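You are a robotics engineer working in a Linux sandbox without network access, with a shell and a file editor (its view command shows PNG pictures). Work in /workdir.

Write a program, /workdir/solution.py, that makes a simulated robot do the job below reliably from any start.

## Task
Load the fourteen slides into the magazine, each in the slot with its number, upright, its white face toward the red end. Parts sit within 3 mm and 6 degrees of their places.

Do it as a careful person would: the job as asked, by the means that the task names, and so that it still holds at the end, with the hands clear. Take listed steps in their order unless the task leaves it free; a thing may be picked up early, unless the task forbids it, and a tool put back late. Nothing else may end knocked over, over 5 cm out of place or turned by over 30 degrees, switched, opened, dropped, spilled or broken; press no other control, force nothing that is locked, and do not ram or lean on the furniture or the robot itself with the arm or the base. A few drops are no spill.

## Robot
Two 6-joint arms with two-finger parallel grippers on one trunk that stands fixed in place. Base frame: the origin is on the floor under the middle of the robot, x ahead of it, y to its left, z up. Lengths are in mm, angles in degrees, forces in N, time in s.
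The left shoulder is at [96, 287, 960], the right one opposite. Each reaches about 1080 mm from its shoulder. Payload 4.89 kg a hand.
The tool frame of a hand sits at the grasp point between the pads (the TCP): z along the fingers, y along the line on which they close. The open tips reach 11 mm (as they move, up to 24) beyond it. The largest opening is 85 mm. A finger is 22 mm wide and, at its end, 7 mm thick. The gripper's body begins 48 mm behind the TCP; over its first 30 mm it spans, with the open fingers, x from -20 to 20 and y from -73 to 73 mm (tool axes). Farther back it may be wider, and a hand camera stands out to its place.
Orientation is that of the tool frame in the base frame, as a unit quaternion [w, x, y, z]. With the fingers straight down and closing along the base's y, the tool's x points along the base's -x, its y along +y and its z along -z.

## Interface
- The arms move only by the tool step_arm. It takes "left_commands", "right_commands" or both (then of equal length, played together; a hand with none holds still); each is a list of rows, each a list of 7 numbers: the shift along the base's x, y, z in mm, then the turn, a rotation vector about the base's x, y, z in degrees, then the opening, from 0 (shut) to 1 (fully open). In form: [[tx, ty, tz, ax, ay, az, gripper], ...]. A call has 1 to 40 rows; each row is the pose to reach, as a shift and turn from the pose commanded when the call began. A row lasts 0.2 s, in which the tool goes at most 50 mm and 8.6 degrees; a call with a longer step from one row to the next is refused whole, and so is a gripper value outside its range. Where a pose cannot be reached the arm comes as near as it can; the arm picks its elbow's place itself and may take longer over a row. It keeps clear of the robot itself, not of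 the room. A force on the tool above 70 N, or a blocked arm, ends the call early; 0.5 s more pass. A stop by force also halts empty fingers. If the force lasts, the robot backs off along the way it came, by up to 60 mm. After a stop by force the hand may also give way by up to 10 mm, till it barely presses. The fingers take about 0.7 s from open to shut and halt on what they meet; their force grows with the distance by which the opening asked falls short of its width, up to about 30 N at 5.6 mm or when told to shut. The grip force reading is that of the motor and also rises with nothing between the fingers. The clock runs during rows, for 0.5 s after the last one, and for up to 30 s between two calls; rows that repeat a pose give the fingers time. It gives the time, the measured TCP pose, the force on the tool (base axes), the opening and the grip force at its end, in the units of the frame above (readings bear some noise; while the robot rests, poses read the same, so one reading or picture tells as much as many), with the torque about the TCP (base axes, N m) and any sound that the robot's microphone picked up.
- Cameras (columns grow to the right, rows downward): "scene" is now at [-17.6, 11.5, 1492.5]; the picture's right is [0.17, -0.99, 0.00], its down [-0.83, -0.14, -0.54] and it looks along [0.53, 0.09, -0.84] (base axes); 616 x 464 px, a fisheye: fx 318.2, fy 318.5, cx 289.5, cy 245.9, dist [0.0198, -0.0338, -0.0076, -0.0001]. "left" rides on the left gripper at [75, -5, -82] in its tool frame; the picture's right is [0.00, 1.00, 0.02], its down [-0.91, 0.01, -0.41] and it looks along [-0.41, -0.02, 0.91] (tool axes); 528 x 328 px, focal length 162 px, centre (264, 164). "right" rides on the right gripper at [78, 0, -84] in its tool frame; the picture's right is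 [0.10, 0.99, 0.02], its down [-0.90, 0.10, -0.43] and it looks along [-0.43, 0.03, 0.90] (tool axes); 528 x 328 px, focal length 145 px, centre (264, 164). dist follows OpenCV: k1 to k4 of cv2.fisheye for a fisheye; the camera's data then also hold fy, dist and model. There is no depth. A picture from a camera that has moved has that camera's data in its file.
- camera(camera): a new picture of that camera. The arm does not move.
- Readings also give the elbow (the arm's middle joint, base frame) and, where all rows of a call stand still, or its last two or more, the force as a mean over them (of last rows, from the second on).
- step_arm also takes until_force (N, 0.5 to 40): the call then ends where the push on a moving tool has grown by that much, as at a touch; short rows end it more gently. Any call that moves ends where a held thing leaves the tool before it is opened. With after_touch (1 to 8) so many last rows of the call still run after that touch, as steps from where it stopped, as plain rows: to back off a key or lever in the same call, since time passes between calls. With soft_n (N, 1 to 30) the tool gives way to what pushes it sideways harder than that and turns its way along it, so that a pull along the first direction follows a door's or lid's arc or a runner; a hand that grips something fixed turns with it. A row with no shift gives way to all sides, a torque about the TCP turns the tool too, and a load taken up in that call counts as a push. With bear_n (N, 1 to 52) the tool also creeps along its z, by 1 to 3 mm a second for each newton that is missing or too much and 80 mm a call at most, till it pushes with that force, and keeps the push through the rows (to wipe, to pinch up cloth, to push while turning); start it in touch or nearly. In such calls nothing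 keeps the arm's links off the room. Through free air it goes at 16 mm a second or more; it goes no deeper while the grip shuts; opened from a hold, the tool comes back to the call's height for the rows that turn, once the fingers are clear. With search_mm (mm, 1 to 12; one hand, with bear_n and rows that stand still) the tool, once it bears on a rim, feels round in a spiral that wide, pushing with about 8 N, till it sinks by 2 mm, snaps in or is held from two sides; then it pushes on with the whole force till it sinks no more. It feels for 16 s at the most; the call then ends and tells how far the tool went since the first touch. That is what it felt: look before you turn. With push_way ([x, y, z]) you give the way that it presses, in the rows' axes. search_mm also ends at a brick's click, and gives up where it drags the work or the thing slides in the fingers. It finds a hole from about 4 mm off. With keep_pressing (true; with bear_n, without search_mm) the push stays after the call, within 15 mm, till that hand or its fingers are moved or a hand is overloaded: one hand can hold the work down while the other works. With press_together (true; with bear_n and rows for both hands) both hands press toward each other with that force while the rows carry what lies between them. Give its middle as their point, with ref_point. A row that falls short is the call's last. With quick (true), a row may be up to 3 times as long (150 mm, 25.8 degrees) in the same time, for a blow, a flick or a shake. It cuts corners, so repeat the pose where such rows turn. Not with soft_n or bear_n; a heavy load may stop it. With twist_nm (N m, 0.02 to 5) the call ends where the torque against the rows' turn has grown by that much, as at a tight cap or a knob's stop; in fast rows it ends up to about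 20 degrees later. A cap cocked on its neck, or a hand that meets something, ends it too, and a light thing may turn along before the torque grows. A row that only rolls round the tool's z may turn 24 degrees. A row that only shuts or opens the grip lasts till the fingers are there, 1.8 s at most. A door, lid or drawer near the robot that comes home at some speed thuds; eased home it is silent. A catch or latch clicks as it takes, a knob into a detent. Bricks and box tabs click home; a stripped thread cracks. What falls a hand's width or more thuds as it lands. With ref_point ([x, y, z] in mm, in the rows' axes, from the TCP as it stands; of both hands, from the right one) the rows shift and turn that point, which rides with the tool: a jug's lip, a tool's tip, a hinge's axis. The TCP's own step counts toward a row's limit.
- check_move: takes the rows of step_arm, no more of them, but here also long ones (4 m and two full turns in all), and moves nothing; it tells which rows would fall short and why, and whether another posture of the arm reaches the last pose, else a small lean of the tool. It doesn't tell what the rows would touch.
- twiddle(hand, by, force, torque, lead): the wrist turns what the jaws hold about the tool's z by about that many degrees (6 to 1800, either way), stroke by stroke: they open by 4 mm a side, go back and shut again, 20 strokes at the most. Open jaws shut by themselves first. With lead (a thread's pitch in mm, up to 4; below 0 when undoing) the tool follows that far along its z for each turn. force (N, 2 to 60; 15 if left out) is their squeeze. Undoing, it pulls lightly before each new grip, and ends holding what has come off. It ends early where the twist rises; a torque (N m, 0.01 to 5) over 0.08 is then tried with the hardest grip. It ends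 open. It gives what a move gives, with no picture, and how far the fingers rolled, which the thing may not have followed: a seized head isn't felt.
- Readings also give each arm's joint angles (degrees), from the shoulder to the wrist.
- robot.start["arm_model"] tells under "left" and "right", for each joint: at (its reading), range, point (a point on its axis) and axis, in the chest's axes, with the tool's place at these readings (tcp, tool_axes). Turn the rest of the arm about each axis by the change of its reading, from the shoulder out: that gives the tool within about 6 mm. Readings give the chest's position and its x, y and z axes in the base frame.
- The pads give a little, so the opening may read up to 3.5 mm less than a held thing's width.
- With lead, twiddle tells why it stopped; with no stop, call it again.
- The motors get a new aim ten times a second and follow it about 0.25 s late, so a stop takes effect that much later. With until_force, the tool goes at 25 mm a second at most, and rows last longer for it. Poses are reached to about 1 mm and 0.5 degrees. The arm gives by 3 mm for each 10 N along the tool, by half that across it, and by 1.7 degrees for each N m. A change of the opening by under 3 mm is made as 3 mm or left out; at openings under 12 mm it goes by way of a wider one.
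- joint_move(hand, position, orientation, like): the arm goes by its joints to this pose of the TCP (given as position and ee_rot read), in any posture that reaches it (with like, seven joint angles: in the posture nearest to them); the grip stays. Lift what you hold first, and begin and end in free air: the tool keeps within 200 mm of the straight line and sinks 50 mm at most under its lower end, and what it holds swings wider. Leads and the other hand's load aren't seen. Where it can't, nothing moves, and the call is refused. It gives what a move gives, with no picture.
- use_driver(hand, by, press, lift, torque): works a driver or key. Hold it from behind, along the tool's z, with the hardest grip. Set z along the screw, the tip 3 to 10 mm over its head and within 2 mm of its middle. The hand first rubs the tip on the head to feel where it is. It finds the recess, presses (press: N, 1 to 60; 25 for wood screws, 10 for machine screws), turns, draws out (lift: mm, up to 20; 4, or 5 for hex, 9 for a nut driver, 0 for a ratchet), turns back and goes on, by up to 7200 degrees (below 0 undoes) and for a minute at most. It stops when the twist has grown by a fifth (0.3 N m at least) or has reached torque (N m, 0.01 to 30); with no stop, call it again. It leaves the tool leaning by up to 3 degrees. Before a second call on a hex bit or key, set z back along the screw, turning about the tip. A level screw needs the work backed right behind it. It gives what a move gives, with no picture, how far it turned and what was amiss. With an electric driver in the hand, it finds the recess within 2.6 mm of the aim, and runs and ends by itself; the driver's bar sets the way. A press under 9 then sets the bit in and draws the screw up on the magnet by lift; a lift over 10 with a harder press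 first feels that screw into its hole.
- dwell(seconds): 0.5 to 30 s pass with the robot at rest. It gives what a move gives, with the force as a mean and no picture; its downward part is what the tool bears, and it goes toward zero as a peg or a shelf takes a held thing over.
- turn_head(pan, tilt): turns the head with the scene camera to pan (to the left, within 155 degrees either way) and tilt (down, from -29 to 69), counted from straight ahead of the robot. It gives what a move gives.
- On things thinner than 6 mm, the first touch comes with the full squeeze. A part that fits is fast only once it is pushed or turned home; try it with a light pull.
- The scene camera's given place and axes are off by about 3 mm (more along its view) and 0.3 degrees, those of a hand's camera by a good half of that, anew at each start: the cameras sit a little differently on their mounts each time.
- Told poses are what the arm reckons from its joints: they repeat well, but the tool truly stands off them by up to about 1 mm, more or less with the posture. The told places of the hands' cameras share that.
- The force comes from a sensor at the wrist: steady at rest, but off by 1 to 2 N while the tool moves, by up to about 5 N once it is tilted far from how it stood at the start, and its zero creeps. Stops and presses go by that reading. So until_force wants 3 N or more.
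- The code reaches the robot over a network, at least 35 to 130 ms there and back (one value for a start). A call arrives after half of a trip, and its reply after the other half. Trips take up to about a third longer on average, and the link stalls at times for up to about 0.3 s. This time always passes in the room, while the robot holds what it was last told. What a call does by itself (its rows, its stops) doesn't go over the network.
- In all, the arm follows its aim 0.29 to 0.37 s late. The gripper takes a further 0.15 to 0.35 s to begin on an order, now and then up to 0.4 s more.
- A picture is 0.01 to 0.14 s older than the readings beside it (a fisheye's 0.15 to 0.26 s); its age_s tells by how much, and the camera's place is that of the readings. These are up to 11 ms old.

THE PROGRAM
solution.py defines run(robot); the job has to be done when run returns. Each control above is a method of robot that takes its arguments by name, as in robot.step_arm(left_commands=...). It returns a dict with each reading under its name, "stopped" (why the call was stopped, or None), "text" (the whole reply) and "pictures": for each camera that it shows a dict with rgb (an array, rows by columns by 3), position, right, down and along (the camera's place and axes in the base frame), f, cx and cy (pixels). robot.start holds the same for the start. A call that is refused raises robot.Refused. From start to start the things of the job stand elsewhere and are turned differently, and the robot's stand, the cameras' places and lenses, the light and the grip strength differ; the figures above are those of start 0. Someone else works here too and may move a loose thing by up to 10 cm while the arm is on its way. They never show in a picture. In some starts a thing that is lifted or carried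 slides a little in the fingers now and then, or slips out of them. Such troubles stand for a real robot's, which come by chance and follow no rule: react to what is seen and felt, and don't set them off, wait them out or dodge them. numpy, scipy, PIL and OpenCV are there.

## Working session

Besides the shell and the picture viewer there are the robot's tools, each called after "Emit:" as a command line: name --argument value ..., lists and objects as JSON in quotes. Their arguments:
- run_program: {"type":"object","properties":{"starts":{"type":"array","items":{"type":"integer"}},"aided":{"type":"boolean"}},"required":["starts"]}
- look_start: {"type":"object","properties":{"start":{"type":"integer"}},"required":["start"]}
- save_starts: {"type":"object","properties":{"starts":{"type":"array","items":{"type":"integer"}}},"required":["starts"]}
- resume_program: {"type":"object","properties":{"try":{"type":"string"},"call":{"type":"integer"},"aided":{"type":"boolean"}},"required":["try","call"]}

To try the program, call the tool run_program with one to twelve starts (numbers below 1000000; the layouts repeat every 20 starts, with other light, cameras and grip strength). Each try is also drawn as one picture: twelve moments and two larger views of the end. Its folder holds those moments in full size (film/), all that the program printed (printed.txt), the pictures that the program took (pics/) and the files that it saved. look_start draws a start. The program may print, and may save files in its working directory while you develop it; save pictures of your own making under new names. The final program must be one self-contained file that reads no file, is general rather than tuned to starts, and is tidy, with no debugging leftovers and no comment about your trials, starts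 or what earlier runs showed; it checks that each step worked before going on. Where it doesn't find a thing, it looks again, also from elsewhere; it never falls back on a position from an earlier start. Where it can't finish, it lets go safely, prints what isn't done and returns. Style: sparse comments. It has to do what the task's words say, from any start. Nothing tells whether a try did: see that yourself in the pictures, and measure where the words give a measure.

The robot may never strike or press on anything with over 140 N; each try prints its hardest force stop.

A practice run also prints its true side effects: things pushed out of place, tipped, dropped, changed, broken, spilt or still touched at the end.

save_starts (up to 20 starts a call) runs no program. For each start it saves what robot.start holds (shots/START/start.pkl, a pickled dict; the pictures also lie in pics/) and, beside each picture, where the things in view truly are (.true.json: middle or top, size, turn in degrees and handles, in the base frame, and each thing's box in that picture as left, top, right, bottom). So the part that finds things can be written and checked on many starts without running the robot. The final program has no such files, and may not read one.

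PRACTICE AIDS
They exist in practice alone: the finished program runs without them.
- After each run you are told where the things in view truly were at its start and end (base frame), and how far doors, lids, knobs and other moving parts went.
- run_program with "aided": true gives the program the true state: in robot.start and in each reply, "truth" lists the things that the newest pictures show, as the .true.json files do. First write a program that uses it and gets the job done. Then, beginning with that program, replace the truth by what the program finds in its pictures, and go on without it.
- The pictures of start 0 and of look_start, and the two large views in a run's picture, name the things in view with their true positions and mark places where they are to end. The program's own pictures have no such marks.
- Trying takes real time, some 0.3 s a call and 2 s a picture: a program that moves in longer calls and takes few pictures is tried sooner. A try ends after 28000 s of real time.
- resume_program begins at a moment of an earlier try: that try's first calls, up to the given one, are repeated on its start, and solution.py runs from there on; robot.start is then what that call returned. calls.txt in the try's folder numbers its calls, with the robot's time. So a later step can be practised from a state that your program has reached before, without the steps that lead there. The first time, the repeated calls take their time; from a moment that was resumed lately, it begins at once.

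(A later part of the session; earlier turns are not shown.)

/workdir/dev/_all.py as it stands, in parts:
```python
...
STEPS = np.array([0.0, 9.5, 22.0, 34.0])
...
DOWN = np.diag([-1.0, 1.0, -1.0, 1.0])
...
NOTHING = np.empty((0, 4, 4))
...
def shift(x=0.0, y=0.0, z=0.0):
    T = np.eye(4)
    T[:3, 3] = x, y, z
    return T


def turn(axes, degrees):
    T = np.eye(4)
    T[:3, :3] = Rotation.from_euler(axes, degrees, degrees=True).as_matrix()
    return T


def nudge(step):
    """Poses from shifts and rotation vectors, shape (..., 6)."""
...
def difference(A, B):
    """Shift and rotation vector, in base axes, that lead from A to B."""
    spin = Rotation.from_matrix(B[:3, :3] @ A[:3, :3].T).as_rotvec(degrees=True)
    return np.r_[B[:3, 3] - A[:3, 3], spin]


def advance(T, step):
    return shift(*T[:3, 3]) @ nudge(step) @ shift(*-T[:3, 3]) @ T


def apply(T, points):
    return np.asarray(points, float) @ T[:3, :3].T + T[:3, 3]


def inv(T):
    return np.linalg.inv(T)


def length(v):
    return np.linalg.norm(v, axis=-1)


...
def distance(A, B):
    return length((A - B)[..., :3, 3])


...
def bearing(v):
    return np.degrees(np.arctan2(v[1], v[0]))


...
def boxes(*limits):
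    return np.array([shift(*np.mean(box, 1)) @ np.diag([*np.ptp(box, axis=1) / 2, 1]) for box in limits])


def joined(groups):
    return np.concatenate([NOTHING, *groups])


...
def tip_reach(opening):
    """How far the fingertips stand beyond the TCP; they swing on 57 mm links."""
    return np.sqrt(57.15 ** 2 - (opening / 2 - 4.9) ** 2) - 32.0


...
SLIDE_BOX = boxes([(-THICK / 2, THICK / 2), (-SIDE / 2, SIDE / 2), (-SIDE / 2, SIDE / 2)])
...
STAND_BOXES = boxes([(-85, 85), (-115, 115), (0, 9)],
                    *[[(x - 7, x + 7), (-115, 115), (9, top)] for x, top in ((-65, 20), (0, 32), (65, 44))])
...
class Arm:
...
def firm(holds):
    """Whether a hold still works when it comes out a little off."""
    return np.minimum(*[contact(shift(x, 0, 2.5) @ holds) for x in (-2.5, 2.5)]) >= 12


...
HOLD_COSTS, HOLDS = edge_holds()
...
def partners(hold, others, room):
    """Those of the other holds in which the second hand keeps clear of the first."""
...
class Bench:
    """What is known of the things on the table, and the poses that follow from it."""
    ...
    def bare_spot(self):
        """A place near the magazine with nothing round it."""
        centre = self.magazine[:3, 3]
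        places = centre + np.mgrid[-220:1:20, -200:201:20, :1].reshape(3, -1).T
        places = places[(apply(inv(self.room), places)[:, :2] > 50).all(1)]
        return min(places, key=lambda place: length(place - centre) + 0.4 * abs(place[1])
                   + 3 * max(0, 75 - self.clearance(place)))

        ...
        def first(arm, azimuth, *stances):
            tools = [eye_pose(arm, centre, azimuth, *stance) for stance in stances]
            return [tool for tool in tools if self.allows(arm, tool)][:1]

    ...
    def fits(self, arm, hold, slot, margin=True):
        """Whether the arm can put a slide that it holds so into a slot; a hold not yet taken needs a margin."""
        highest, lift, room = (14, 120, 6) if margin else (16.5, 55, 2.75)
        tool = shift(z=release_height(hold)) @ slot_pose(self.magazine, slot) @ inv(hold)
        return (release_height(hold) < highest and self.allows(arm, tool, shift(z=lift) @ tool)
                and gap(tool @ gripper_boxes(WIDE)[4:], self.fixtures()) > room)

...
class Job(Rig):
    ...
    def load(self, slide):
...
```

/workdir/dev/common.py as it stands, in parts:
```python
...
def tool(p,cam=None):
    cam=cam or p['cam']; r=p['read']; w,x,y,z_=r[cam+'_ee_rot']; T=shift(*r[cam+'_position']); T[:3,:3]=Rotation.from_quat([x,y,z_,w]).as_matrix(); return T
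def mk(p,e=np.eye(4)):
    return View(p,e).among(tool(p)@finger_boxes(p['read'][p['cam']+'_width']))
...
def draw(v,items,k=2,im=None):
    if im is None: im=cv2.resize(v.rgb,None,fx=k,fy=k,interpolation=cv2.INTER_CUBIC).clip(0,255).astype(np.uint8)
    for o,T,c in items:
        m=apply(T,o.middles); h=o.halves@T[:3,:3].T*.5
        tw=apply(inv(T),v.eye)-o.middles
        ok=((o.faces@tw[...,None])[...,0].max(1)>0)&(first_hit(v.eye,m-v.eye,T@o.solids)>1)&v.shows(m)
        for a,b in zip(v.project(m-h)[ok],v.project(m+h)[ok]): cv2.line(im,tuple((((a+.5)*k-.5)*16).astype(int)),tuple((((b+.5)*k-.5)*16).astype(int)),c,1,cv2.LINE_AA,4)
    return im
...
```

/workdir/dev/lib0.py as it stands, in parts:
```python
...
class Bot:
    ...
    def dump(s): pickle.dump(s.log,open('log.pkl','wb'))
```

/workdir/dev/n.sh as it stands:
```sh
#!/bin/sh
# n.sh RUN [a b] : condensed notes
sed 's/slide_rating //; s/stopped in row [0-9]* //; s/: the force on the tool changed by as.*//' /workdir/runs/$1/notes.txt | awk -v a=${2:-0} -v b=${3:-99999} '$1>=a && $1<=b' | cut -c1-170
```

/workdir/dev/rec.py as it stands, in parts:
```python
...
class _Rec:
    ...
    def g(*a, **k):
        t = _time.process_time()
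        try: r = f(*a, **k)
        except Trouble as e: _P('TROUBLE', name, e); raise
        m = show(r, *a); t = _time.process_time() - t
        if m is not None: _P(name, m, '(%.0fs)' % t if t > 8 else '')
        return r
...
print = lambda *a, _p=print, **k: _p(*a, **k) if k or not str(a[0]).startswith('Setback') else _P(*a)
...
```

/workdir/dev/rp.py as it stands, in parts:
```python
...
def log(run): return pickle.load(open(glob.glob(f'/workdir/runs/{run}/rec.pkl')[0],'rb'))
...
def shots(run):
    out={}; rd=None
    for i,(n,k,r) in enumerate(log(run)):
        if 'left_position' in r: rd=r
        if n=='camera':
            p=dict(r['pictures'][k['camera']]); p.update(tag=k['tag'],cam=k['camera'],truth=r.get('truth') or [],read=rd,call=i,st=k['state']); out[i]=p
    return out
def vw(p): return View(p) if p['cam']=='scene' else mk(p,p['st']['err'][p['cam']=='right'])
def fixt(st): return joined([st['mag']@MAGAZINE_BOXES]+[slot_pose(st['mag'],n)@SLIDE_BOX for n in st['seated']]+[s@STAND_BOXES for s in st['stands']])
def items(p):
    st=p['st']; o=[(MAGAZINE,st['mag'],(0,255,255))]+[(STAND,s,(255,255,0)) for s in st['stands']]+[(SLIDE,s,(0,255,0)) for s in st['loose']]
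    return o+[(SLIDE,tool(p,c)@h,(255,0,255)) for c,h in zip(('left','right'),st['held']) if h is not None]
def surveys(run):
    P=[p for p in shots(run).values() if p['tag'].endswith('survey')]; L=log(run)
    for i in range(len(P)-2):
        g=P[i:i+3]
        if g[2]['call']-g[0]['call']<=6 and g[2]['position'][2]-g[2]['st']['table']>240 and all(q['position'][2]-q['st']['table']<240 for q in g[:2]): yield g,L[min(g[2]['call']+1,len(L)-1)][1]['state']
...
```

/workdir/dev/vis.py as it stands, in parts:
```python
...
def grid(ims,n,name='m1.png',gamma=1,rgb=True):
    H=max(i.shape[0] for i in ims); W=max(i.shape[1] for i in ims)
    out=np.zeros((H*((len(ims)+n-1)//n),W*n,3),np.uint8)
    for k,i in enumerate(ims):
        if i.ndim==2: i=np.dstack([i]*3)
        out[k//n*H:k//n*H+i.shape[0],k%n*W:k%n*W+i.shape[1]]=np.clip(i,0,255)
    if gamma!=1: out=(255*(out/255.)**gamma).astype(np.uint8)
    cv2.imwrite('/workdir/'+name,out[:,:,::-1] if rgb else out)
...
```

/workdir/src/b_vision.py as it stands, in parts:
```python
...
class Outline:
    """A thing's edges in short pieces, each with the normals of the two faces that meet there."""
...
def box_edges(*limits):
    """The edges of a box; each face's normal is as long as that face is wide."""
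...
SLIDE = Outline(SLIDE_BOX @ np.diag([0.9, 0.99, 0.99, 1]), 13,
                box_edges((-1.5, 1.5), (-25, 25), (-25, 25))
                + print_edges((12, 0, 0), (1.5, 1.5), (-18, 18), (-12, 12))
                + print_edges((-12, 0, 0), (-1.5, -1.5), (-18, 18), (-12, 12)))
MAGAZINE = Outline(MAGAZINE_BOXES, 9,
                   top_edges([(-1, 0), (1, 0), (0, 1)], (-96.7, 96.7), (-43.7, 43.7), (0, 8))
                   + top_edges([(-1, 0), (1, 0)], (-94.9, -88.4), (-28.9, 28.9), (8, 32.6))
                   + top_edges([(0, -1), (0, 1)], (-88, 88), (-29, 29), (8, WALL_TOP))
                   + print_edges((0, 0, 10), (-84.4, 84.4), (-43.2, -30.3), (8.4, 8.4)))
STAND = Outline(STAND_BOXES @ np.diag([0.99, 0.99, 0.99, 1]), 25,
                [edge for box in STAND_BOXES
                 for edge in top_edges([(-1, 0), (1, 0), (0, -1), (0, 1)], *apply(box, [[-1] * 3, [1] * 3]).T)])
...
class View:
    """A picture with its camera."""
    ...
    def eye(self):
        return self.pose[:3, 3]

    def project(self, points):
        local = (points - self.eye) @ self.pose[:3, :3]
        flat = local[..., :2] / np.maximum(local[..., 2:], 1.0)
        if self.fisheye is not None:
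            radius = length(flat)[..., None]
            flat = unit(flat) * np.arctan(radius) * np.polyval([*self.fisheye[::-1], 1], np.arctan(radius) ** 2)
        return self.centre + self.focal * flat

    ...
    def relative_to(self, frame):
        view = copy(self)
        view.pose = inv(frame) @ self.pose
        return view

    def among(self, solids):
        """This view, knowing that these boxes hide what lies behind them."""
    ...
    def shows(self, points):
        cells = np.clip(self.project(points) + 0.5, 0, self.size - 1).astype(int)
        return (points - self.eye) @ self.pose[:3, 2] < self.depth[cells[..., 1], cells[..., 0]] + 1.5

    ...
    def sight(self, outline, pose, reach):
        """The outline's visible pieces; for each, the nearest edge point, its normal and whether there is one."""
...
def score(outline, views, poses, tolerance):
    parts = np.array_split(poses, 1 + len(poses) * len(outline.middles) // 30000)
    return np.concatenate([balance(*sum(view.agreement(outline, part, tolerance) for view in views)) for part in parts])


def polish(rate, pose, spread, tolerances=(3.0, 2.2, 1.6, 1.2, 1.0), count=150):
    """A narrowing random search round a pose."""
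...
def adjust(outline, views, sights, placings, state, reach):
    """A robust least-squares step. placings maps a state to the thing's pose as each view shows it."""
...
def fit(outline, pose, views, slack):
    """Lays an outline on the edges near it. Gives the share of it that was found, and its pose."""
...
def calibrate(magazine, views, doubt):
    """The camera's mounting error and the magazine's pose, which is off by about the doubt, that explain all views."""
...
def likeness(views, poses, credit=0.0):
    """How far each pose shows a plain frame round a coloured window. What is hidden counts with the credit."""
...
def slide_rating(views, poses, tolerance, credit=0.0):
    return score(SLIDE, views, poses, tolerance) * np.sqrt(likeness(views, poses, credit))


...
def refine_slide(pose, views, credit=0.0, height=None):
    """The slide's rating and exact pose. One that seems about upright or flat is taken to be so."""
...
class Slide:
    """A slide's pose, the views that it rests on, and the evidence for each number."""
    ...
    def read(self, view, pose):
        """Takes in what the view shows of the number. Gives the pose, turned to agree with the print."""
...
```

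```bash
cd /workdir/dev && cat > t72.py <<'E'
from rp import *
np.set_printoptions(precision=1)
C=pickle.load(open('cal2.pkl','rb'))
TR=[(738,66,22,91),(739,-12,22,91),(737,144,22,91),(803,67,34,91),(802,145,34,91),(686,65,9.5,87),(689,155,9.5,79)]
REF={}
for run in sys.argv[1:]:
    L=log(run); S=shots(run); c=C[run]; cc=[p for p in c['cal'] if p['cam']=='right']; first=L[cc[0]['call']][1]['state']['mag']; tb=cc[0]['st']['table']
    P=[p for p in S.values() if p['cam']=='right' and p['tag'].endswith(('sight_slide','survey')) and p['call']<420]
    tr=[shift(x,y,tb+z+25)@turn('z',a-90)@DOWN for x,y,z,a in TR]; V=[];K=[]
    for k,t in enumerate(tr):
        v=[mk(p).among(joined([a@SLIDE_BOX for a in p['st']['loose'] if distance(a,t)>12]+[s@STAND_BOXES for s in p['st']['stands']])) for p in P if (p['call']<55 or any(distance(a,t)<12 for a in p['st']['loose'])) and length(p['position'][:2]-t[:2,3])<(300 if p['call']<55 else 130)][:16]
        V+=v; K+=[k]*len(v)
    def plc(x):
        e=nudge(x[:6]*(3,3,4,.2,.2,.2)); T=[advance(t,[*(x[8+3*k:10+3*k]*.4+x[6:8]),0,0,0,x[10+3*k]*.6]) for k,t in enumerate(tr)]
        return [v.pose@inv(v.pose@e)@T[k] for v,k in zip(V,K)]
    x=np.zeros(29)
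    for reach in (4,3,2.5,2,1.5,1.5):
        s,x=adjust(SLIDE,V,[v.sight(SLIDE,q,reach) for v,q in zip(V,plc(x))],plc,x,reach)
    e=nudge(x[:6]*(3,3,4,.2,.2,.2)); REF[run]=e
    print(run,len(V),'%.2f'%s,x[:6]*(3,3,4,.2,.2,.2),x[6:8],'mag',[('%.2f'%r[0],difference(first,r[1])[:3]) for r in [fit(MAGAZINE,first,[mk(p,e) for p in cc[:5]],(2,2,2,0,0,1))]],flush=True)
    if run==sys.argv[1]:
        ims=[]
        for p in cc[:5]:
            v=mk(p,e); im=draw(v,[(MAGAZINE,first,(0,255,255))],3); u=(v.project(first[:3,3])*3).astype(int); im=np.pad(im,[(300,300),(300,300),(0,0)]); ims.append(im[u[1]+130:u[1]+490,u[0]+70:u[0]+530].copy())
        grid(ims+[ims[0]*0],3,gamma=.8)
pickle.dump(REF,open('ref17.pkl','wb'))
E
python t72.py 038_start7777 030_start17 031_start37 031_start57 030_start57 031_start77 | sed 's/  */ /g'
```

```text
038_start7777 100 0.94 [-3. -0.8 1.2 0.1 -0.1 0.3] [ 0.9 -0. ] mag [('0.87', array([ 0.2, -0.8, 1. ]))]
030_start17 79 0.87 [-1.3 -2.2 4.9 -0.3 0.2 -0.2] [ 0.5 -0.8] mag [('0.89', array([ 0.8, -0.4, 0.4]))]
031_start37 68 0.95 [-0.8 -1.7 -1.2 -0. -0.2 -0.1] [0.3 0.2] mag [('0.94', array([-0.1, -0.1, -0.5]))]
031_start57 35 0.81 [ 0.4 0.4 -0.6 0. 0.2 -0.2] [-0.2 0.2] mag [('0.85', array([0.1, 0.3, 0.1]))]
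030_start57 44 0.83 [ 0. 0. -1.1 -0.3 0.2 -0.1] [0.1 0.1] mag [('0.86', array([0.7, 0.4, 0.5]))]
031_start77 61 0.92 [-0.8 -0.4 1. -0.1 -0.1 -0.1] [0.4 0.1] mag [('0.94', array([1. , 0.9, 0.8]))]
```

View /workdir/m1.png

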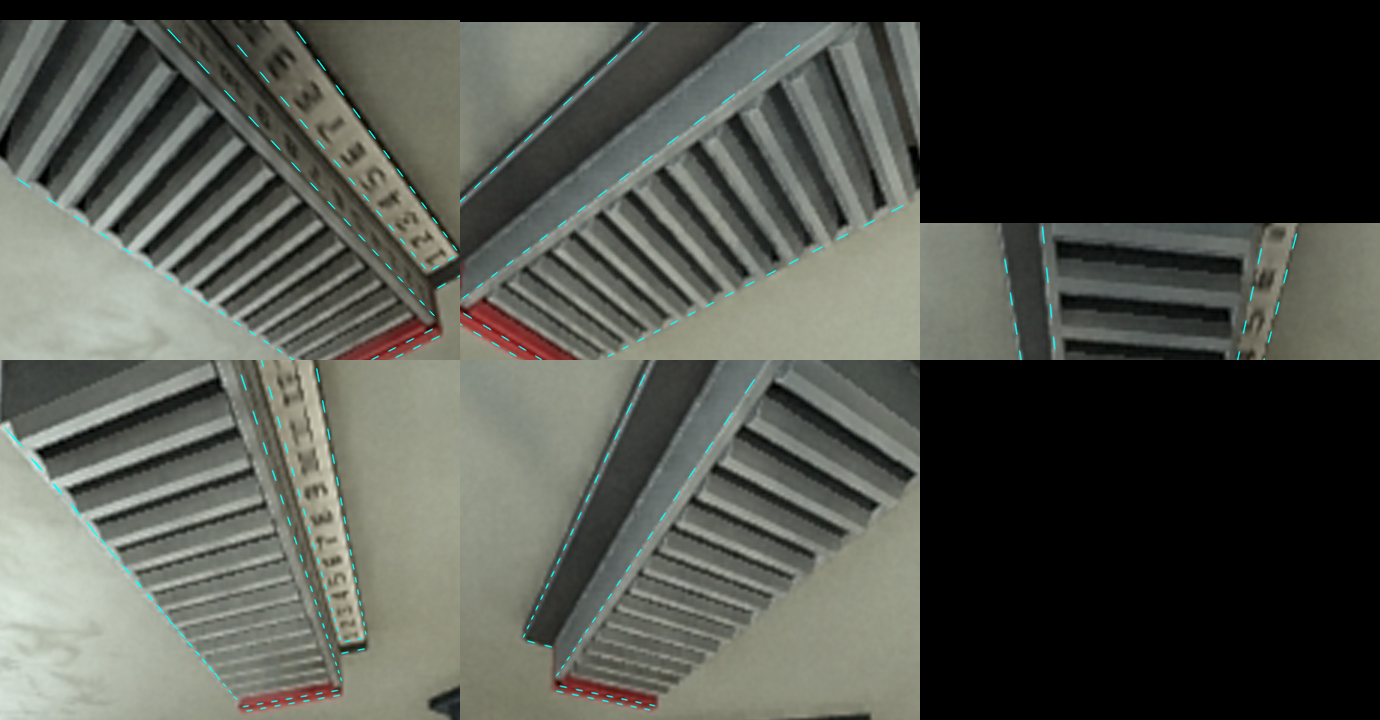

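```bash
cd /workdir/dev && cat > t73.py <<'E'
from rp import *
np.set_printoptions(precision=1)
C=pickle.load(open('cal2.pkl','rb')); REF=pickle.load(open('ref17.pkl','rb')); D=[]
for run,c in C.items():
    for k,cam in enumerate(('left','right')):
        cc=[p for p in c['cal'] if p['cam']==cam][:5]
        if not cc or not c['sv']: continue
        e=c['sv'][0][0]['st']['err'][k]
        if run in REF and k: e=REF[run]
        w=np.mean([p['read'][cam+'_width'] for p in cc]); y,tip=w/2,tip_reach(w)
        lim=[[(-11,11),sorted((s*y,s*(y+7.5))),(tip-37,tip)] for s in (-1,1)]
        O=Outline(boxes(*lim)@np.diag([.95,.95,.95,1]),6,[ed for l in lim for ed in box_edges(*l) if max(ed[0][2],ed[1][2])>tip-1])
        V=[View(p).relative_to(tool(p)) for p in cc]
        q=polish(partial(score,O,V),np.eye(4),(2.5,2.5,2.5,0,0,0),count=400)[1]
        s,q=fit(O,q,V,(2,2,2,0,0,0))
        est=-V[0].pose[:3,:3].T@q[:3,3]
        # reference as the apparent shift at the pads
        pt=apply(inv(V[0].pose),(0,0,0)); ref=pt-apply(inv(e),pt)
        D.append((w,s,*ref,*(est-ref)))
        if run in REF and k: print(run,cam,'%.0f %.2f'%(w,s),ref,est)
D=np.array(D)
for m in (D[:,0]<70,D[:,0]>70): print(m.sum(),'ref sd',D[m,2:5].std(0),'bias',np.median(D[m,5:],0),'sd',D[m,5:].std(0),'max',abs(D[m,5:]-np.median(D[m,5:],0)).max(0),'share min %.2f'%D[m,1].min())
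E
cat > t74.py <<'E'
from rp import *
np.set_printoptions(precision=1)
REF=pickle.load(open('ref17.pkl','rb'))
for run in REF:
    S=shots(run); P=[p for p in S.values() if p['cam']=='right' and p['tag'].endswith(('sight_slide','survey')) and p['call']<420 and length(p['position'][:2]-np.array([738,66]))<200]
    st=min(P[4]['st']['stands'],key=lambda s:s[1,3]); az=np.array([bearing(-tool(p)[:3,0]) for p in P])
    Q=P[:3]+[P[i] for i in np.flatnonzero(abs(az)>100)[:4:2]]
    V=[mk(p) for p in Q]; MAGAZINE=STAND
    s,m,e=calibrate(st,V,5); print(run,len(V),'%.2f'%s,difference(np.eye(4),e),difference(np.eye(4),REF[run]),flush=True)
E
(python t73.py > /tmp/a.txt 2>&1 & python t74.py > /tmp/b.txt 2>&1; wait); cat /tmp/a.txt /tmp/b.txt | sed 's/  */ /g'
```

```text
030_start17 right 62 0.62 [-0.9 -1.8 4.7] [-4.7 -3.7 -6.3]
030_start57 right 63 0.84 [ 0.4 0.6 -1.3] [ 1. 0.4 -0.2]
031_start37 right 62 0.85 [-1.1 -1.6 -1.2] [-1. -2.1 -0.3]
031_start57 right 63 0.85 [ 0.8 0.4 -0.6] [ 0.7 0.3 -0.2]
031_start77 right 62 0.90 [-0.9 -0.1 1. ] [-0.8 -0.2 1.5]
038_start7777 right 62 0.83 [-3.4 -1. 1.2] [-3.2 -0.8 1.2]
38 ref sd [1.2 1. 1.6] bias [-0.1 -1. 1. ] sd [0.8 1.2 2.1] max [ 3.7 6.1 12.1] share min 0.52
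38 ref sd [1. 1.1 2.1] bias [-0.1 -0.3 1. ] sd [0.7 0.6 1.7] max [4. 1.5 9.1] share min 0.58
038_start7777 5 0.46 [ 3.8 -3.6 -5.4 0.2 0.2 0. ] [-3. -0.8 1.2 0.1 -0.1 0.3]
030_start17 5 0.46 [ -0.4 -5. -13.9 0. 0. -0.1] [-1.3 -2.2 4.9 -0.3 0.2 -0.2]
031_start37 5 0.44 [-2.5 -5.5 -6. 0.2 -0. 0.1] [-0.8 -1.7 -1.2 -0. -0.2 -0.1]
031_start57 5 0.33 [ -0.9 -10.2 -7.5 0.6 -0. -0.1] [ 0.4 0.4 -0.6 0. 0.2 -0.2]
030_start57 5 0.33 [-1. -7.8 -6.8 0.4 -0. -0. ] [ 0. 0. -1.1 -0.3 0.2 -0.1]
031_start77 5 0.62 [ -1.8 -7.4 -13.9 0.3 -0.2 -0. ] [-0.8 -0.4 1. -0.1 -0.1 -0.1]
```

```bash
cd /workdir/dev && cat > t75.py <<'E'
from rp import *
np.set_printoptions(precision=2)
C=pickle.load(open('cal2.pkl','rb')); REF=pickle.load(open('ref17.pkl','rb')); CASES=[]
for run,c in C.items():
    for k,cam in enumerate(('left','right')):
        cc=[p for p in c['cal'] if p['cam']==cam][:5]
        if not cc or not c['sv']: continue
        e=c['sv'][0][0]['st']['err'][k]
        if run in REF and k: e=REF[run]
        CASES.append((run,cam,cc,e,[p for g in c['sv'] for p in g if p['cam']==cam]))
def pads(w,a=11,b=0,t=7.5,d=0,L=37):
    y,tip=w/2+b,tip_reach(w)+d
    lim=[[(-a,a),sorted((s*y,s*(y+t))),(tip-L,tip)] for s in (-1,1)]
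    return Outline(boxes(*lim)@np.diag([.95,.95,.95,1]),6,[ed for l in lim for ed in box_edges(*l) if max(ed[0][2],ed[1][2])>tip-1])
if __name__=='__main__':
    ims=[]
    for run,cam,cc,e,sv in [c for c in CASES if c[0] in ('030_start17','038_start7777','038_start15000')]:
        p=cc[1]; v=View(p,e).relative_to(tool(p)); im=draw(v,[(pads(p['read'][cam+'_width']),np.eye(4),(255,0,0))],4); u=(v.project(np.zeros(3))*4).astype(int)
        ims.append(im[u[1]-120:u[1]+130,u[0]-350:u[0]+350].copy())
    grid(ims,2,gamma=.6)
E
python t75.py
```

```text
(no output)
```

View /workdir/m1.png

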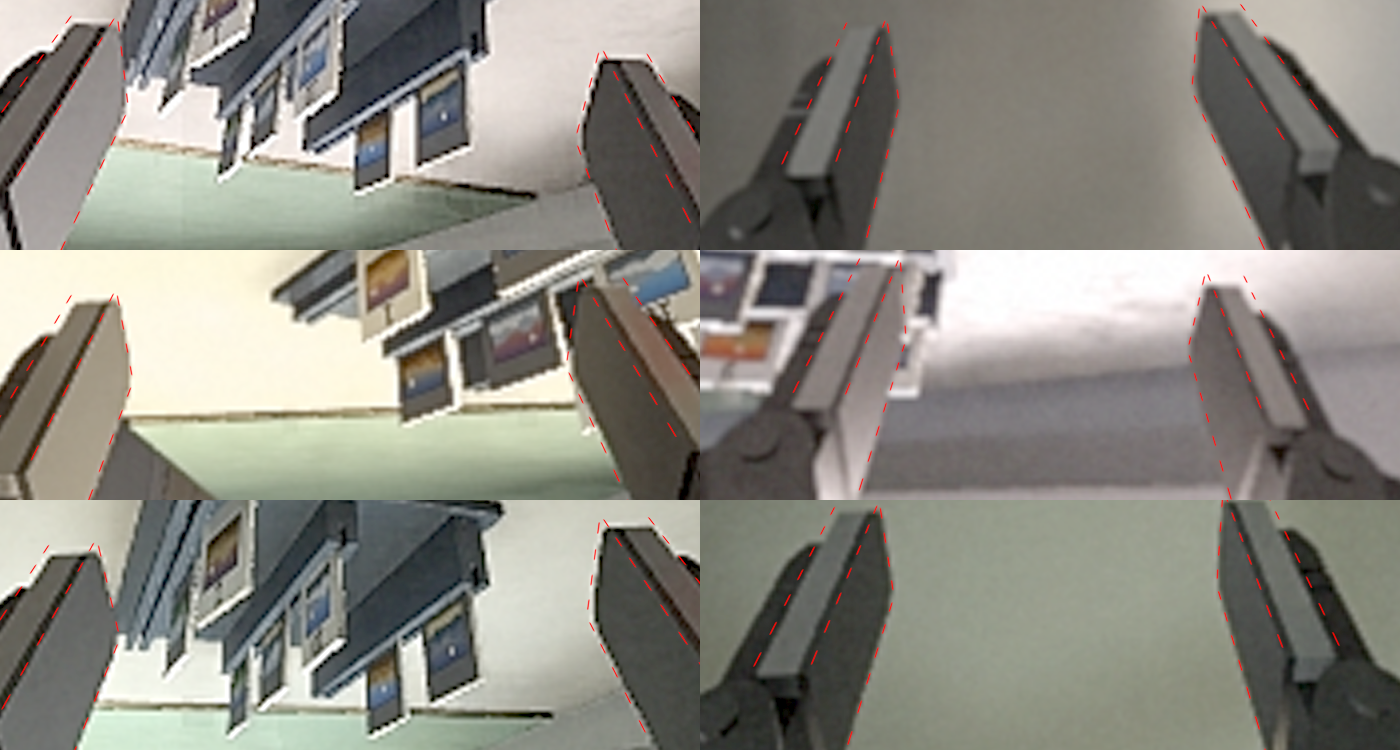

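```bash
cd /workdir/dev && cat > t76.py <<'E'
from t75 import *
def pad_outline(opening,a=11,b=0,d=-1.5):
    y,tip=opening/2+b,tip_reach(opening)+d
    corners=np.array([(a,y+7,tip),(a,y,tip),(-a,y,tip),(-a,y,tip-30)])
    return Outline(NOTHING,4,[(p,q,[(0,0,-12)]*2) for s in (-1,1) for p,q in zip(corners*(1,s,1),corners[1:]*(1,s,1))])
def go(cases,verbose=False,**kw):
    D=[]
    for run,cam,cc,e,sv in cases:
        w=np.mean([p['read'][cam+'_width'] for p in cc]); O=pad_outline(w,**kw)
        V=[View(p).relative_to(tool(p)) for p in cc]
        G=nudge(np.mgrid[-6:7,-6:7,-7:8,:1,:1,:1].reshape(6,-1).T)
        q=G[(score(O,V,G,1.0)-.001*length(G[:,:3,3])**2).argmax()]
        s,q=fit(O,q,V,(2,2,2,0,0,0))
        est=-V[0].pose[:3,:3].T@q[:3,3]
        pt=apply(inv(V[0].pose),(0,0,0)); ref=pt-apply(inv(e),pt)
        D.append((w,s,*ref,*(est-ref)))
        if verbose and (run in REF and cam=='right' or length(est-ref)>2.2): print(run,cam,'%.0f %.2f'%(w,s),ref,est)
    D=np.array(D)
    for m in (D[:,0]<70,D[:,0]>70): print(kw,m.sum(),'bias',np.median(D[m,5:],0),'sd',D[m,5:].std(0),'max',abs(D[m,5:]).max(0),'share %.2f min %.2f'%(D[m,1].mean(),D[m,1].min()),flush=True)
if __name__=='__main__': go(CASES,True,**eval(sys.argv[1]))
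E
(python t76.py 'dict(d=-1.5)' > /tmp/a.txt 2>&1 & python t76.py 'dict(d=-1,b=.2,a=10.8)' | tail -2 > /tmp/b.txt 2>&1; wait); cat /tmp/a.txt /tmp/b.txt | sed 's/  */ /g'
```

```text
023_start100 left 85 0.87 [-0.45 -2.16 -1.41] [ 0.52 -1.54 -4.29]
030_start17 right 62 0.49 [-0.87 -1.81 4.7 ] [-0.91 -0.95 3.64]
030_start57 right 63 0.53 [ 0.39 0.59 -1.31] [ 0.85 1.15 -1.62]
031_start37 right 62 0.81 [-1.11 -1.62 -1.18] [-0.94 -1.43 -1.32]
031_start57 right 63 0.74 [ 0.83 0.38 -0.63] [ 0.67 0.56 -1.37]
031_start77 right 62 0.92 [-0.92 -0.14 0.97] [-0.71 0.39 0.48]
038_start7777 right 62 0.84 [-3.42 -0.99 1.22] [-3.18 -0.49 0.11]
{'d': -1.5} 38 bias [-0.06 0.3 0.18] sd [0.31 0.47 0.73] max [0.66 0.88 1.81] share 0.80 min 0.49
{'d': -1.5} 38 bias [-0.11 0.73 0.01] sd [0.28 0.35 0.66] max [0.96 1.3 2.88] share 0.83 min 0.62
{'d': -1, 'b': 0.2, 'a': 10.8} 38 bias [-0.1 -0.38 -0.19] sd [0.32 0.48 0.71] max [0.71 1.5 1.55] share 0.83 min 0.59
{'d': -1, 'b': 0.2, 'a': 10.8} 38 bias [-0.1 0.26 -0.29] sd [0.29 0.32 0.58] max [0.98 0.81 3.15] share 0.84 min 0.62
```

```bash
cd /workdir/dev && cat > t77.py <<'E'
from t76 import *
np.set_printoptions(precision=1)
out={}
for run,cam,cc,e,sv in [c for c in CASES if c[0] in sys.argv[2:]]:
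    L=log(run); S=shots(run); tb=cc[0]['st']['table']
    P=[p for p in S.values() if p['cam']==cam and p['tag'].endswith('sight_slide') and p['call']<450]
    tr=[]
    for p in P[::-1]:
        for a in p['st']['loose']:
            h=a[2,3]-tb-25
            if abs(a[2,2])>.999 and abs(h-STEPS[1:]).min()<3 and length(a[:2,3]-tool(p)[:2,3])<20 and all(distance(a,t)>12 for t in tr): tr.append(shift(z=STEPS[abs(h-STEPS).argmin()]-h)@a)
    V=[];K=[]
    for k,t in enumerate(tr):
        Q=sv+[p for p in P if any(distance(a,t)<5 for a in p['st']['loose']) and length(p['position'][:2]-t[:2,3])<130][-8:]
        v=[mk(p).among(joined([a@SLIDE_BOX for a in (tr if p['tag'].endswith('survey') else p['st']['loose']) if distance(a,t)>12]+[s@STAND_BOXES for s in P[0]['st']['stands']])) for p in Q]
        V+=v; K+=[k]*len(v)
    if len(tr)<4: continue
    def plc(x):
        e=nudge(x[:6]*(3,3,4,.2,.2,.2)); T=[advance(t,[*(x[6+3*k:8+3*k]*2),0,0,0,x[8+3*k]]) for k,t in enumerate(tr)]
        return [v.pose@inv(v.pose@e)@T[k] for v,k in zip(V,K)]
    x=np.zeros(6+3*len(tr)); x[:3]=e[:3,3]/(3,3,4)
    for reach in (2.5,2,1.5,1.5):
        s,x=adjust(SLIDE,V,[v.sight(SLIDE,q,reach) for v,q in zip(V,plc(x))],plc,x,reach)
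    out[run,cam]=nudge(x[:6]*(3,3,4,.2,.2,.2))
pickle.dump(out,open(sys.argv[1],'wb'))
E
(timeout 560 python t77.py r1.pkl 023_start100 023_start101 023_start102 023_start103 023_start104 023_start106 023_start107 023_start109 024_start105 > /tmp/a.txt 2>&1 & timeout 560 python t77.py r2.pkl 024_start108 031_start18 031_start30 031_start36 034_start206 035_start201 035_start203 038_start15000 038_start91206 > /tmp/b.txt 2>&1; wait); cat /tmp/a.txt /tmp/b.txt
cat > t78.py <<'E'
from t76 import *
R={**pickle.load(open('r1.pkl','rb')),**pickle.load(open('r2.pkl','rb'))}; D=[]
for run,cam,cc,e,sv in CASES:
    if (run,cam) not in R: continue
    w=np.mean([p['read'][cam+'_width'] for p in cc]); O=pad_outline(w,10.9,.1,-1.2)
    V=[View(p).relative_to(tool(p)) for p in cc]
    G=nudge(np.mgrid[-6:7,-6:7,-7:8,:1,:1,:1].reshape(6,-1).T)
    s,q=fit(O,G[(score(O,V,G,1.0)-.001*length(G[:,:3,3])**2).argmax()],V,(2,2,2,0,0,0))
    est=-V[0].pose[:3,:3].T@q[:3,3]; pt=apply(inv(V[0].pose),(0,0,15)); f=lambda e:pt-apply(inv(e),pt)
    D.append((est,f(e),f(R[run,cam])))
    if np.ptp(D[-1],axis=0).max()>1.7: print(run,cam,*np.round(D[-1],1))
D=np.array(D); print(len(D))
for n,i,j in (('pad-mag',0,1),('pad-slide',0,2),('mag-slide',1,2)): d=D[:,i]-D[:,j]; print(n,d.mean(0),d.std(0),abs(d).max(0))
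d=D[:,:2].mean(1)-D[:,2]; print('avg-slide',d.mean(0),d.std(0),abs(d).max(0))
E
```

```text
(no output)
```

```bash
cd /workdir/dev && python t78.py
```

```text
023_start100 left [ 0.5 -1.8 -4.4] [-0.4 -2.3 -1.5] [ 0.2 -2.7 -2.9]
023_start101 right [-3.3  0.8 -0.7] [-3.9  2.  -2.1] [-3.3  1.6 -0.1]
023_start103 left [-1.  -1.   2.5] [-1.4 -1.6  2.3] [-1.4 -2.   4. ]
023_start107 left [-0.9 -4.1 -2.4] [-0.9 -4.6 -3. ] [-1.2 -5.  -1.1]
36
pad-mag [ 0.    0.07 -0.04] [0.33 0.6  0.78] [0.92 1.34 2.94]
pad-slide [ 0.13  0.29 -0.81] [0.22 0.51 0.57] [0.49 1.15 1.61]
mag-slide [ 0.12  0.22 -0.77] [0.35 0.18 0.65] [0.82 0.53 2.05]
avg-slide [ 0.13  0.26 -0.79] [0.25 0.24 0.47] [0.58 0.7  1.62]
```

```bash
cd /workdir/dev && ./n.sh 038_start15000 405 430 | cut -c1-150; ./n.sh 038_start15000 490 506 | cut -c1-150;  ./n.sh 038_start15000 1244 1280 | grep -v "read_band\|fit mag" | cut -c1-150; python - <<'E'
from rp import *
run='038_start15000'; ims=[]
G=[g for g,st in surveys(run) if g[0]['call']>420 and length(g[2]['position'][:2]-st['mag'][:2,3])<80]
print([g[0]['call'] for g in G])
P=G[0]+[p for p in shots(run).values() if p['tag'].endswith('read_slot') and 718<p['call']<746][5:8]
for p in P:
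    v=vw(p); k=4 if p['tag'].endswith('survey') else 2; im=draw(v,[],k); u=(v.project(p['st']['mag'][:3,3]+(0,0,50))*k).astype(int); im=np.pad(im,[(300,300),(300,300),(0,0)]); ims.append(im[u[1]+140:u[1]+460,u[0]+100:u[0]+500].copy())
grid(ims,3,gamma=.9)
E
```

```text
405 find_hold 0.85 d[ 0.2 -0.2  0.1 -0.   0.7  0.3] n=1 
405 read_band 3 0.97 0.84 
408 fit mag 0.71 [ 0.   0.2 -0.1] 
409 plan_pick left [-8.   0.  36.5  0.   0.   0. ] 62.0 slide [790. 113.  36.] n[-1. -0.  0.] z[ 0.  0. -1.] 
412 sight 0.87 
412 read_band 3 0.93 0.83 
414 sight 0.88 
414 read_band 3 0.93 0.84 
418 find_hold 0.79 d[-0.1  0.2  0.1 -0.6  0.3 -0.1] n=1 
418 read_band 3 0.92 0.80 
420 STOP insert/line_up/travel/cross/ease/feel (left hand): the held thing left the tool; the comman
420 TROUBLE load the slide slipped out of the left hand
420 Setback: the slide slipped out of the left hand
428 track mag 0.93 [0.1 0.2 0. ] 
428 track mag 0.92 [-0.  0. -0.] 
428 find_slides [834. 114.]: 0.60[833. 104.  51.] n[ 1.   0.  -0.2] z[-0.2 -0.2 -1. ] 
490 find_hold 0.84 d[-0.4 -0.3  0.2 -0.3 -0.9  0.1] n=1 
493 fit mag 0.96 [-0.  -0.  -0.1] 
497 fit mag 0.93 [-0.4 -0.2  0.2] 
497 read_band 3 0.93 0.84 
497 load DONE 12 t=953 
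497 plan_pick left [ 0.   0.  20.3  0.  90.   0. ] 62.0 slide [849. 276.   3.] n[-0.  0.  1.] z[ 0.3 -0.9  0. ] 
499 sight 0.90 
499 read_band 7 0.96 0.83 
501 sight 0.80 
501 read_band 7 0.97 0.78 
502 STOP pick/feel (left hand)
506 find_hold 0.65 d[-0.4 -0.1  0.   0.1  0.4 -0. ] n=1 
506 read_band 7 0.96 0.76 
506 TROUBLE plan_handover no handover brings the slide upright
506 TROUBLE load no handover brings the slide upright
506 Setback: no handover brings the slide upright
1247 track stand 0.75 [ 9.3 -4.1 -1.4] 
1247 track stand 0.59 [ 9.7 -4.2 -1.4] 
1247 find_slides [ 873. -106.]:  
1254 track stand 0.86 [10.   4.5  0.5] 
1254 track stand 0.68 [10.1  4.3  0.5] 
1254 find_slides [838. 481.]:  
1260 track mag 0.98 [-0.9 -0.1  0.2] 
1260 track mag 0.98 [-0.  0.  0.] 
1260 find_slides [841. 176.]:  
1266 inspect [13, 14] seated 13 loose 0 
1273 track mag 0.92 [ 0.  -1.2 -0.3] 
1273 track mag 0.92 [-0. -0. -0.] 
1273 find_slides [632. 150.]: 0.44[687. 115.  57.] n[1.  0.  0.1] z[ 0. -1. -0.] 
1273 plan_pick right [ 0.   0.  31.7 90.   0.   0. ] 62.0 slide [687. 115.  57.] n[-1.  -0.  -0.1] z[ 0. -1. -0.] 
1275 sight 0.53 
1277 sight 0.42 
1279 TROUBLE load the right hand did not get hold of the slide
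1279 Setback: the right hand did not get hold of the slide
[424, 534, 664, 751, 895, 973, 1113, 1205, 1324, 1405, 1489, 1593, 1644, 1708, 1780, 1860, 1941]
```

View /workdir/m1.png

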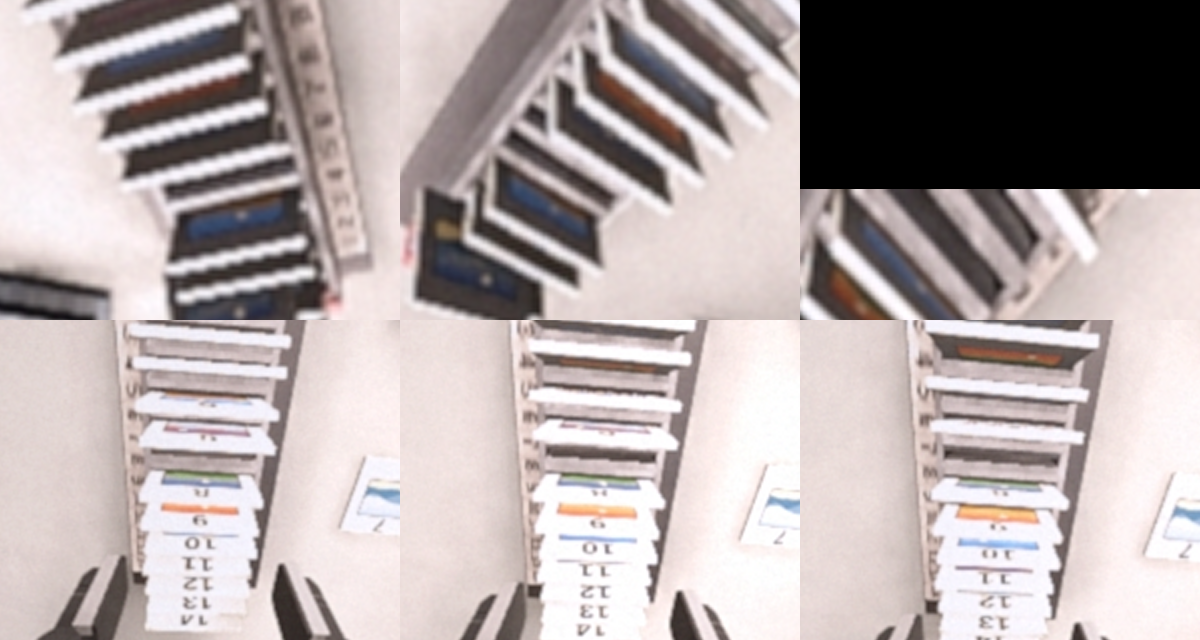

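```bash
cd /workdir/dev && grep -c "Setback: no handover" ../runs/0[23]*/notes.txt | grep -v ":0"; cat > t79.py <<'E'
from rp import *
import re
cases=[]
for f in sorted(glob.glob('/workdir/runs/03*/notes.txt')):
    run=f.split('/')[3]; T=open(f).read().splitlines(); num=None
    for l in T:
        m=re.match(r'\d+ read_band (\d+) 0.[89]',l)
        if m: num=int(m[1])
        if 'plan_handover' in l:
            c=int(l.split()[0]); L=log(run); st=L[c+1][1]['state']; s=dict(L[0][2]); cases.append((run,c,num,st,s,'TROUBLE' not in l))
pickle.dump(cases,open('ho.pkl','wb'))
E
python t79.py; cat > t80.py <<'E'
from rp import *
np.set_printoptions(precision=1)
def setup(st,s):
    arms=[Arm(n,s) for n in ('left','right')]; b=Bench(arms); b.magazine,b.stands,b.table,b.seated,b.middle,b.room=[st[k] for k in ('mag','stands','table','seated','middle','room')]; b.loose=[Slide(p,[]) for p in st['loose']]
    for a,h in zip(arms,st['held']): a.held=h; a.width=49 if h is not None else 62; a.opening=42 if h is not None else 62
    g=[a for a in arms if a.held is not None][0]; t=[a for a in arms if a.held is None][0]
    return b,g,t
if __name__=='__main__':
  for run,c,num,st,s,ok in pickle.load(open('ho.pkl','rb')):
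    if ok and abs(max(st['held'],key=lambda h:h is not None)[2,0])<.7: continue
    b,g,t=setup(st,s); holds=HOLDS[firm(HOLDS)]; fit_={a:joined(h[None] for h in holds if b.fits(a,h,num)) for a in b.arms}
    print(run,c,num,'ok' if ok else 'FAIL',g.name,g.held[:3,3],g.held[:3,0],g.held[:3,2],'fitting g,t',len(fit_[g]),len(fit_[t]),'partners',len(list(partners(g.held,fit_[t],2.5))),len(list(partners(g.held,holds,2.5))),'spot',b.bare_spot()[:2],flush=True)
E
python t80.py | sed 's/  */ /g'
```

```text
../runs/020_start28/notes.txt:1
../runs/021_start61/notes.txt:1
../runs/022_start61/notes.txt:1
../runs/022_start80/notes.txt:1
../runs/023_start100/notes.txt:1
../runs/030_start17/notes.txt:1
../runs/030_start57/notes.txt:2
../runs/031_start57/notes.txt:1
../runs/038_start15000/notes.txt:1
../runs/038_start7777/notes.txt:3
../runs/038_start91206/notes.txt:1
030_start17 466 9 ok left [ 1.3 0.4 14.4] [0.1 0. 1. ] [-1. -0. 0.1] fitting g,t 46 5 partners 0 96 spot [680.1 225.2]
030_start17 511 14 FAIL right [ 7.5 0.5 22. ] [ 0.3 -0. -1. ] [1. 0. 0.3] fitting g,t 9 44 partners 0 53 spot [559.6 405.1]
030_start17 537 14 ok right [ 7.4 0.4 26. ] [-0.3 0. 1. ] [-0. -1. -0.] fitting g,t 9 44 partners 6 53 spot [560.2 405.3]
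030_start17 578 9 ok right [-0.1 0.3 17.4] [-0. 0. 1.] [-0. -1. 0.] fitting g,t 5 46 partners 18 118 spot [559.6 404.9]
030_start17 620 7 ok right [ 2. 0.3 19.6] [-0. -0. 1.] [ 1. -0. 0.] fitting g,t 5 46 partners 6 120 spot [579.9 205.3]
030_start57 382 7 ok right [-0.4 -0.2 16. ] [ 0. -0. -1.] [ 0. -1. 0.] fitting g,t 5 46 partners 14 112 spot [579.7 205.5]
030_start57 458 3 FAIL right [15. -0.1 30.3] [-0.9 0. 0.5] [ 0.5 -0. 0.9] fitting g,t 0 44 partners 0 39 spot [579.4 205.1]
030_start57 586 4 FAIL left [-0.2 -0.2 18.2] [-0. 0. 1.] [-1. -0. -0.] fitting g,t 46 2 partners 0 124 spot [559.8 205.4]
030_start57 686 3 ok right [ 0.6 -0. 14.6] [-0.1 0. 1. ] [ 0. -1. 0.] fitting g,t 0 44 partners 12 78 spot [559.5 405.1]
030_start57 728 4 ok right [ 0. -0.2 19.9] [ 0. -0. 1.] [ 1. 0. -0.] fitting g,t 2 46 partners 16 126 spot [559.5 205.2]
031_start18 250 9 ok right [-7.9 -0.2 22.6] [-0.2 0. -1. ] [ 1. 0. -0.2] fitting g,t 48 21 partners 7 76 spot [ 591.5 -106.8]
031_start37 87 11 ok right [-0.1 0.6 16. ] [-0. 0. -1.] [ 0. -1. -0.] fitting g,t 9 46 partners 18 114 spot [559.1 206. ]
031_start57 609 12 ok right [ 0.3 -0.1 16.1] [-0. 0. -1.] [-0. -1. -0.] fitting g,t 9 44 partners 18 119 spot [579.7 205.3]
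031_start57 651 4 FAIL left [ 0.2 -0.6 19. ] [-0. 0. 1.] [-1. 0. -0.] fitting g,t 46 2 partners 0 126 spot [579.6 205.2]
031_start57 704 4 ok right [ 0.4 -0.4 20.3] [-0. 0. 1.] [-1. 0. -0.] fitting g,t 2 46 partners 13 130 spot [579.6 205.2]
034_start206 412 14 ok left [-0.6 0. 17.2] [-0.2 0. 1. ] [-0. -1. 0.] fitting g,t 45 30 partners 12 77 spot [514.9 64.4]
034_start206 446 7 ok right [-0.2 -0.3 19.4] [ 0. 0. -1.] [1. 0. 0.] fitting g,t 42 48 partners 18 128 spot [514.8 64.4]
035_start203 365 13 ok left [-0.6 0.1 20.8] [ 0.3 -0. -1. ] [1. 0. 0.3] fitting g,t 30 16 partners 2 78 spot [702.7 -49.8]
038_start15000 270 1 ok left [-7.2 0.4 22.1] [0.3 0. 1. ] [ 1. -0. -0.3] fitting g,t 26 8 partners 8 74 spot [752.2 -7.3]
038_start15000 506 7 FAIL left [-0.4 -0.1 18.8] [-0. 0. -1.] [-1. 0. 0.] fitting g,t 36 18 partners 0 128 spot [752.1 -7.3]
038_start15000 637 6 ok left [ 0.6 -0.2 15.6] [-0. 0. 1.] [-0. 1. -0.] fitting g,t 36 18 partners 8 115 spot [731.8 -7.6]
038_start15000 1913 7 ok right [-0.4 -0.1 19.4] [ 0. 0. -1.] [1. 0. 0.] fitting g,t 18 36 partners 14 128 spot [752.1 -7.6]
038_start7777 1116 5 FAIL left [-0.3 0.2 15.8] [-0. -0. -1.] [-1. -0. 0.] fitting g,t 46 5 partners 0 111 spot [619.9 445.8]
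038_start7777 1189 5 FAIL left [-0.1 0.6 18.7] [ 0. -0. -1.] [ 1. -0. 0.] fitting g,t 46 3 partners 0 128 spot [559.6 408.4]
038_start7777 1358 5 ok right [-9. -0.2 20.7] [-0.3 -0. -1. ] [ 0. 1. -0.] fitting g,t 3 46 partners 2 52 spot [558.8 407.2]
038_start7777 1899 10 FAIL left [-2.7 -0.1 20.5] [0. 0. 1.] [-1. 0. 0.] fitting g,t 46 7 partners 0 129 spot [559.3 406.2]
038_start7777 2141 10 ok right [-1.3 -0. 16.5] [ 0. -0. -1.] [ 0. 1. -0.] fitting g,t 7 46 partners 18 117 spot [559.3 406.1]
038_start91206 398 13 ok left [ 0.1 0.1 19.6] [0. 0. 1.] [ 1. 0. -0.] fitting g,t 45 34 partners 14 129 spot [513.7 103.7]
038_start91206 432 7 FAIL right [ 7.5 0.1 19.8] [ 0. -0. -1.] [ 1. -0. 0.] fitting g,t 42 48 partners 0 86 spot [513.8 63.4]
038_start91206 451 7 ok right [-0.5 0.3 18.8] [-0. 0. -1.] [-1. -0. 0.] fitting g,t 42 48 partners 12 128 spot [513.3 63.7]
038_start91206 468 7 ok right [ 0.1 -0. 19.1] [ 0. 0. -1.] [-1. 0. -0.] fitting g,t 42 48 partners 13 127 spot [513.7 63.7]
```

```bash
cd /workdir/dev && ./n.sh 038_start15000 1856 1940 | grep "find_slides\|plan_\|DONE" | cut -c1-150; cat > t81.py <<'E'
from rp import *
run='038_start15000'; L=log(run)
T=[a for i in range(1866,1900) for a in L[i][1]['state']['loose'] if abs(a[2,0])>.9][0]; print(T[:3,3]); ims=[]
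for g,st in surveys(run):
    if g[0]['call']>506 and g[0]['call']<1870:
        V=[vw(p).among(fixt(p['st'])) for p in g]
        if sum(v.shows(T[None,:3,3])[0] for v in V)<2 or length(g[2]['position'][:2]-T[:2,3])>200: continue
        r,q=refine_slide(T,V)
        print(g[0]['call'],g[0]['cam'],'rating %.2f score %.2f like %.2f'%(slide_rating(V,q[None],1.)[0],score(SLIDE,V,q[None],1.)[0],likeness(V,q[None])[0]),[int(v.shows(T[None,:3,3])[0]) for v in V],np.array([score(SLIDE,[v],q[None],1.)[0] for v in V]))
        if len(ims)<6:
          for v in V: im=draw(v,[],4); u=(v.project(T[:3,3])*4).astype(int).clip(-100,v.size*4+100); im=np.pad(im,[(300,300),(300,300),(0,0)]); ims.append(im[u[1]+180:u[1]+420,u[0]+180:u[0]+420].copy())
grid(ims,6,gamma=1.5)
E
python t81.py | head -14
```

```text
1864 find_slides [773. 112.]:  
1903 find_slides [860. -98.]: 0.39[754.  -7.   2.] n[ 0. -0. -1.] z[-1. -0. -0.] 
1903 plan_pick right [ 0.   0.  20.3  0.  90.   0. ] 62.0 slide [754.  -7.   2.] n[-0.  0.  1.] z[1. 0. 0.] 
1913 plan_handover [752.  -8.  85.] n[-0.1 -0.7  0.7] z[ 0.1 -0.7 -0.7] [ 0.   0.  36.5  0.   0.   0. ] 
1938 load DONE 14 t=4055 Traceback (most recent call last):
  File "/workdir/dev/t81.py", line 3, in <module>
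    T=[a for i in range(1866,1900) for a in L[i][1]['state']['loose'] if abs(a[2,0])>.9][0]; print(T[:3,3]); ims=[]
      ~~~~~~~~~~~~~~~~~~~~~~~~~~~~~~~~~~~~~~~~~~~~~~~~~~~~~~~~~~~~~~~~~~~~~~~~~~~~~~~~~~^^^
IndexError: list index out of range
```

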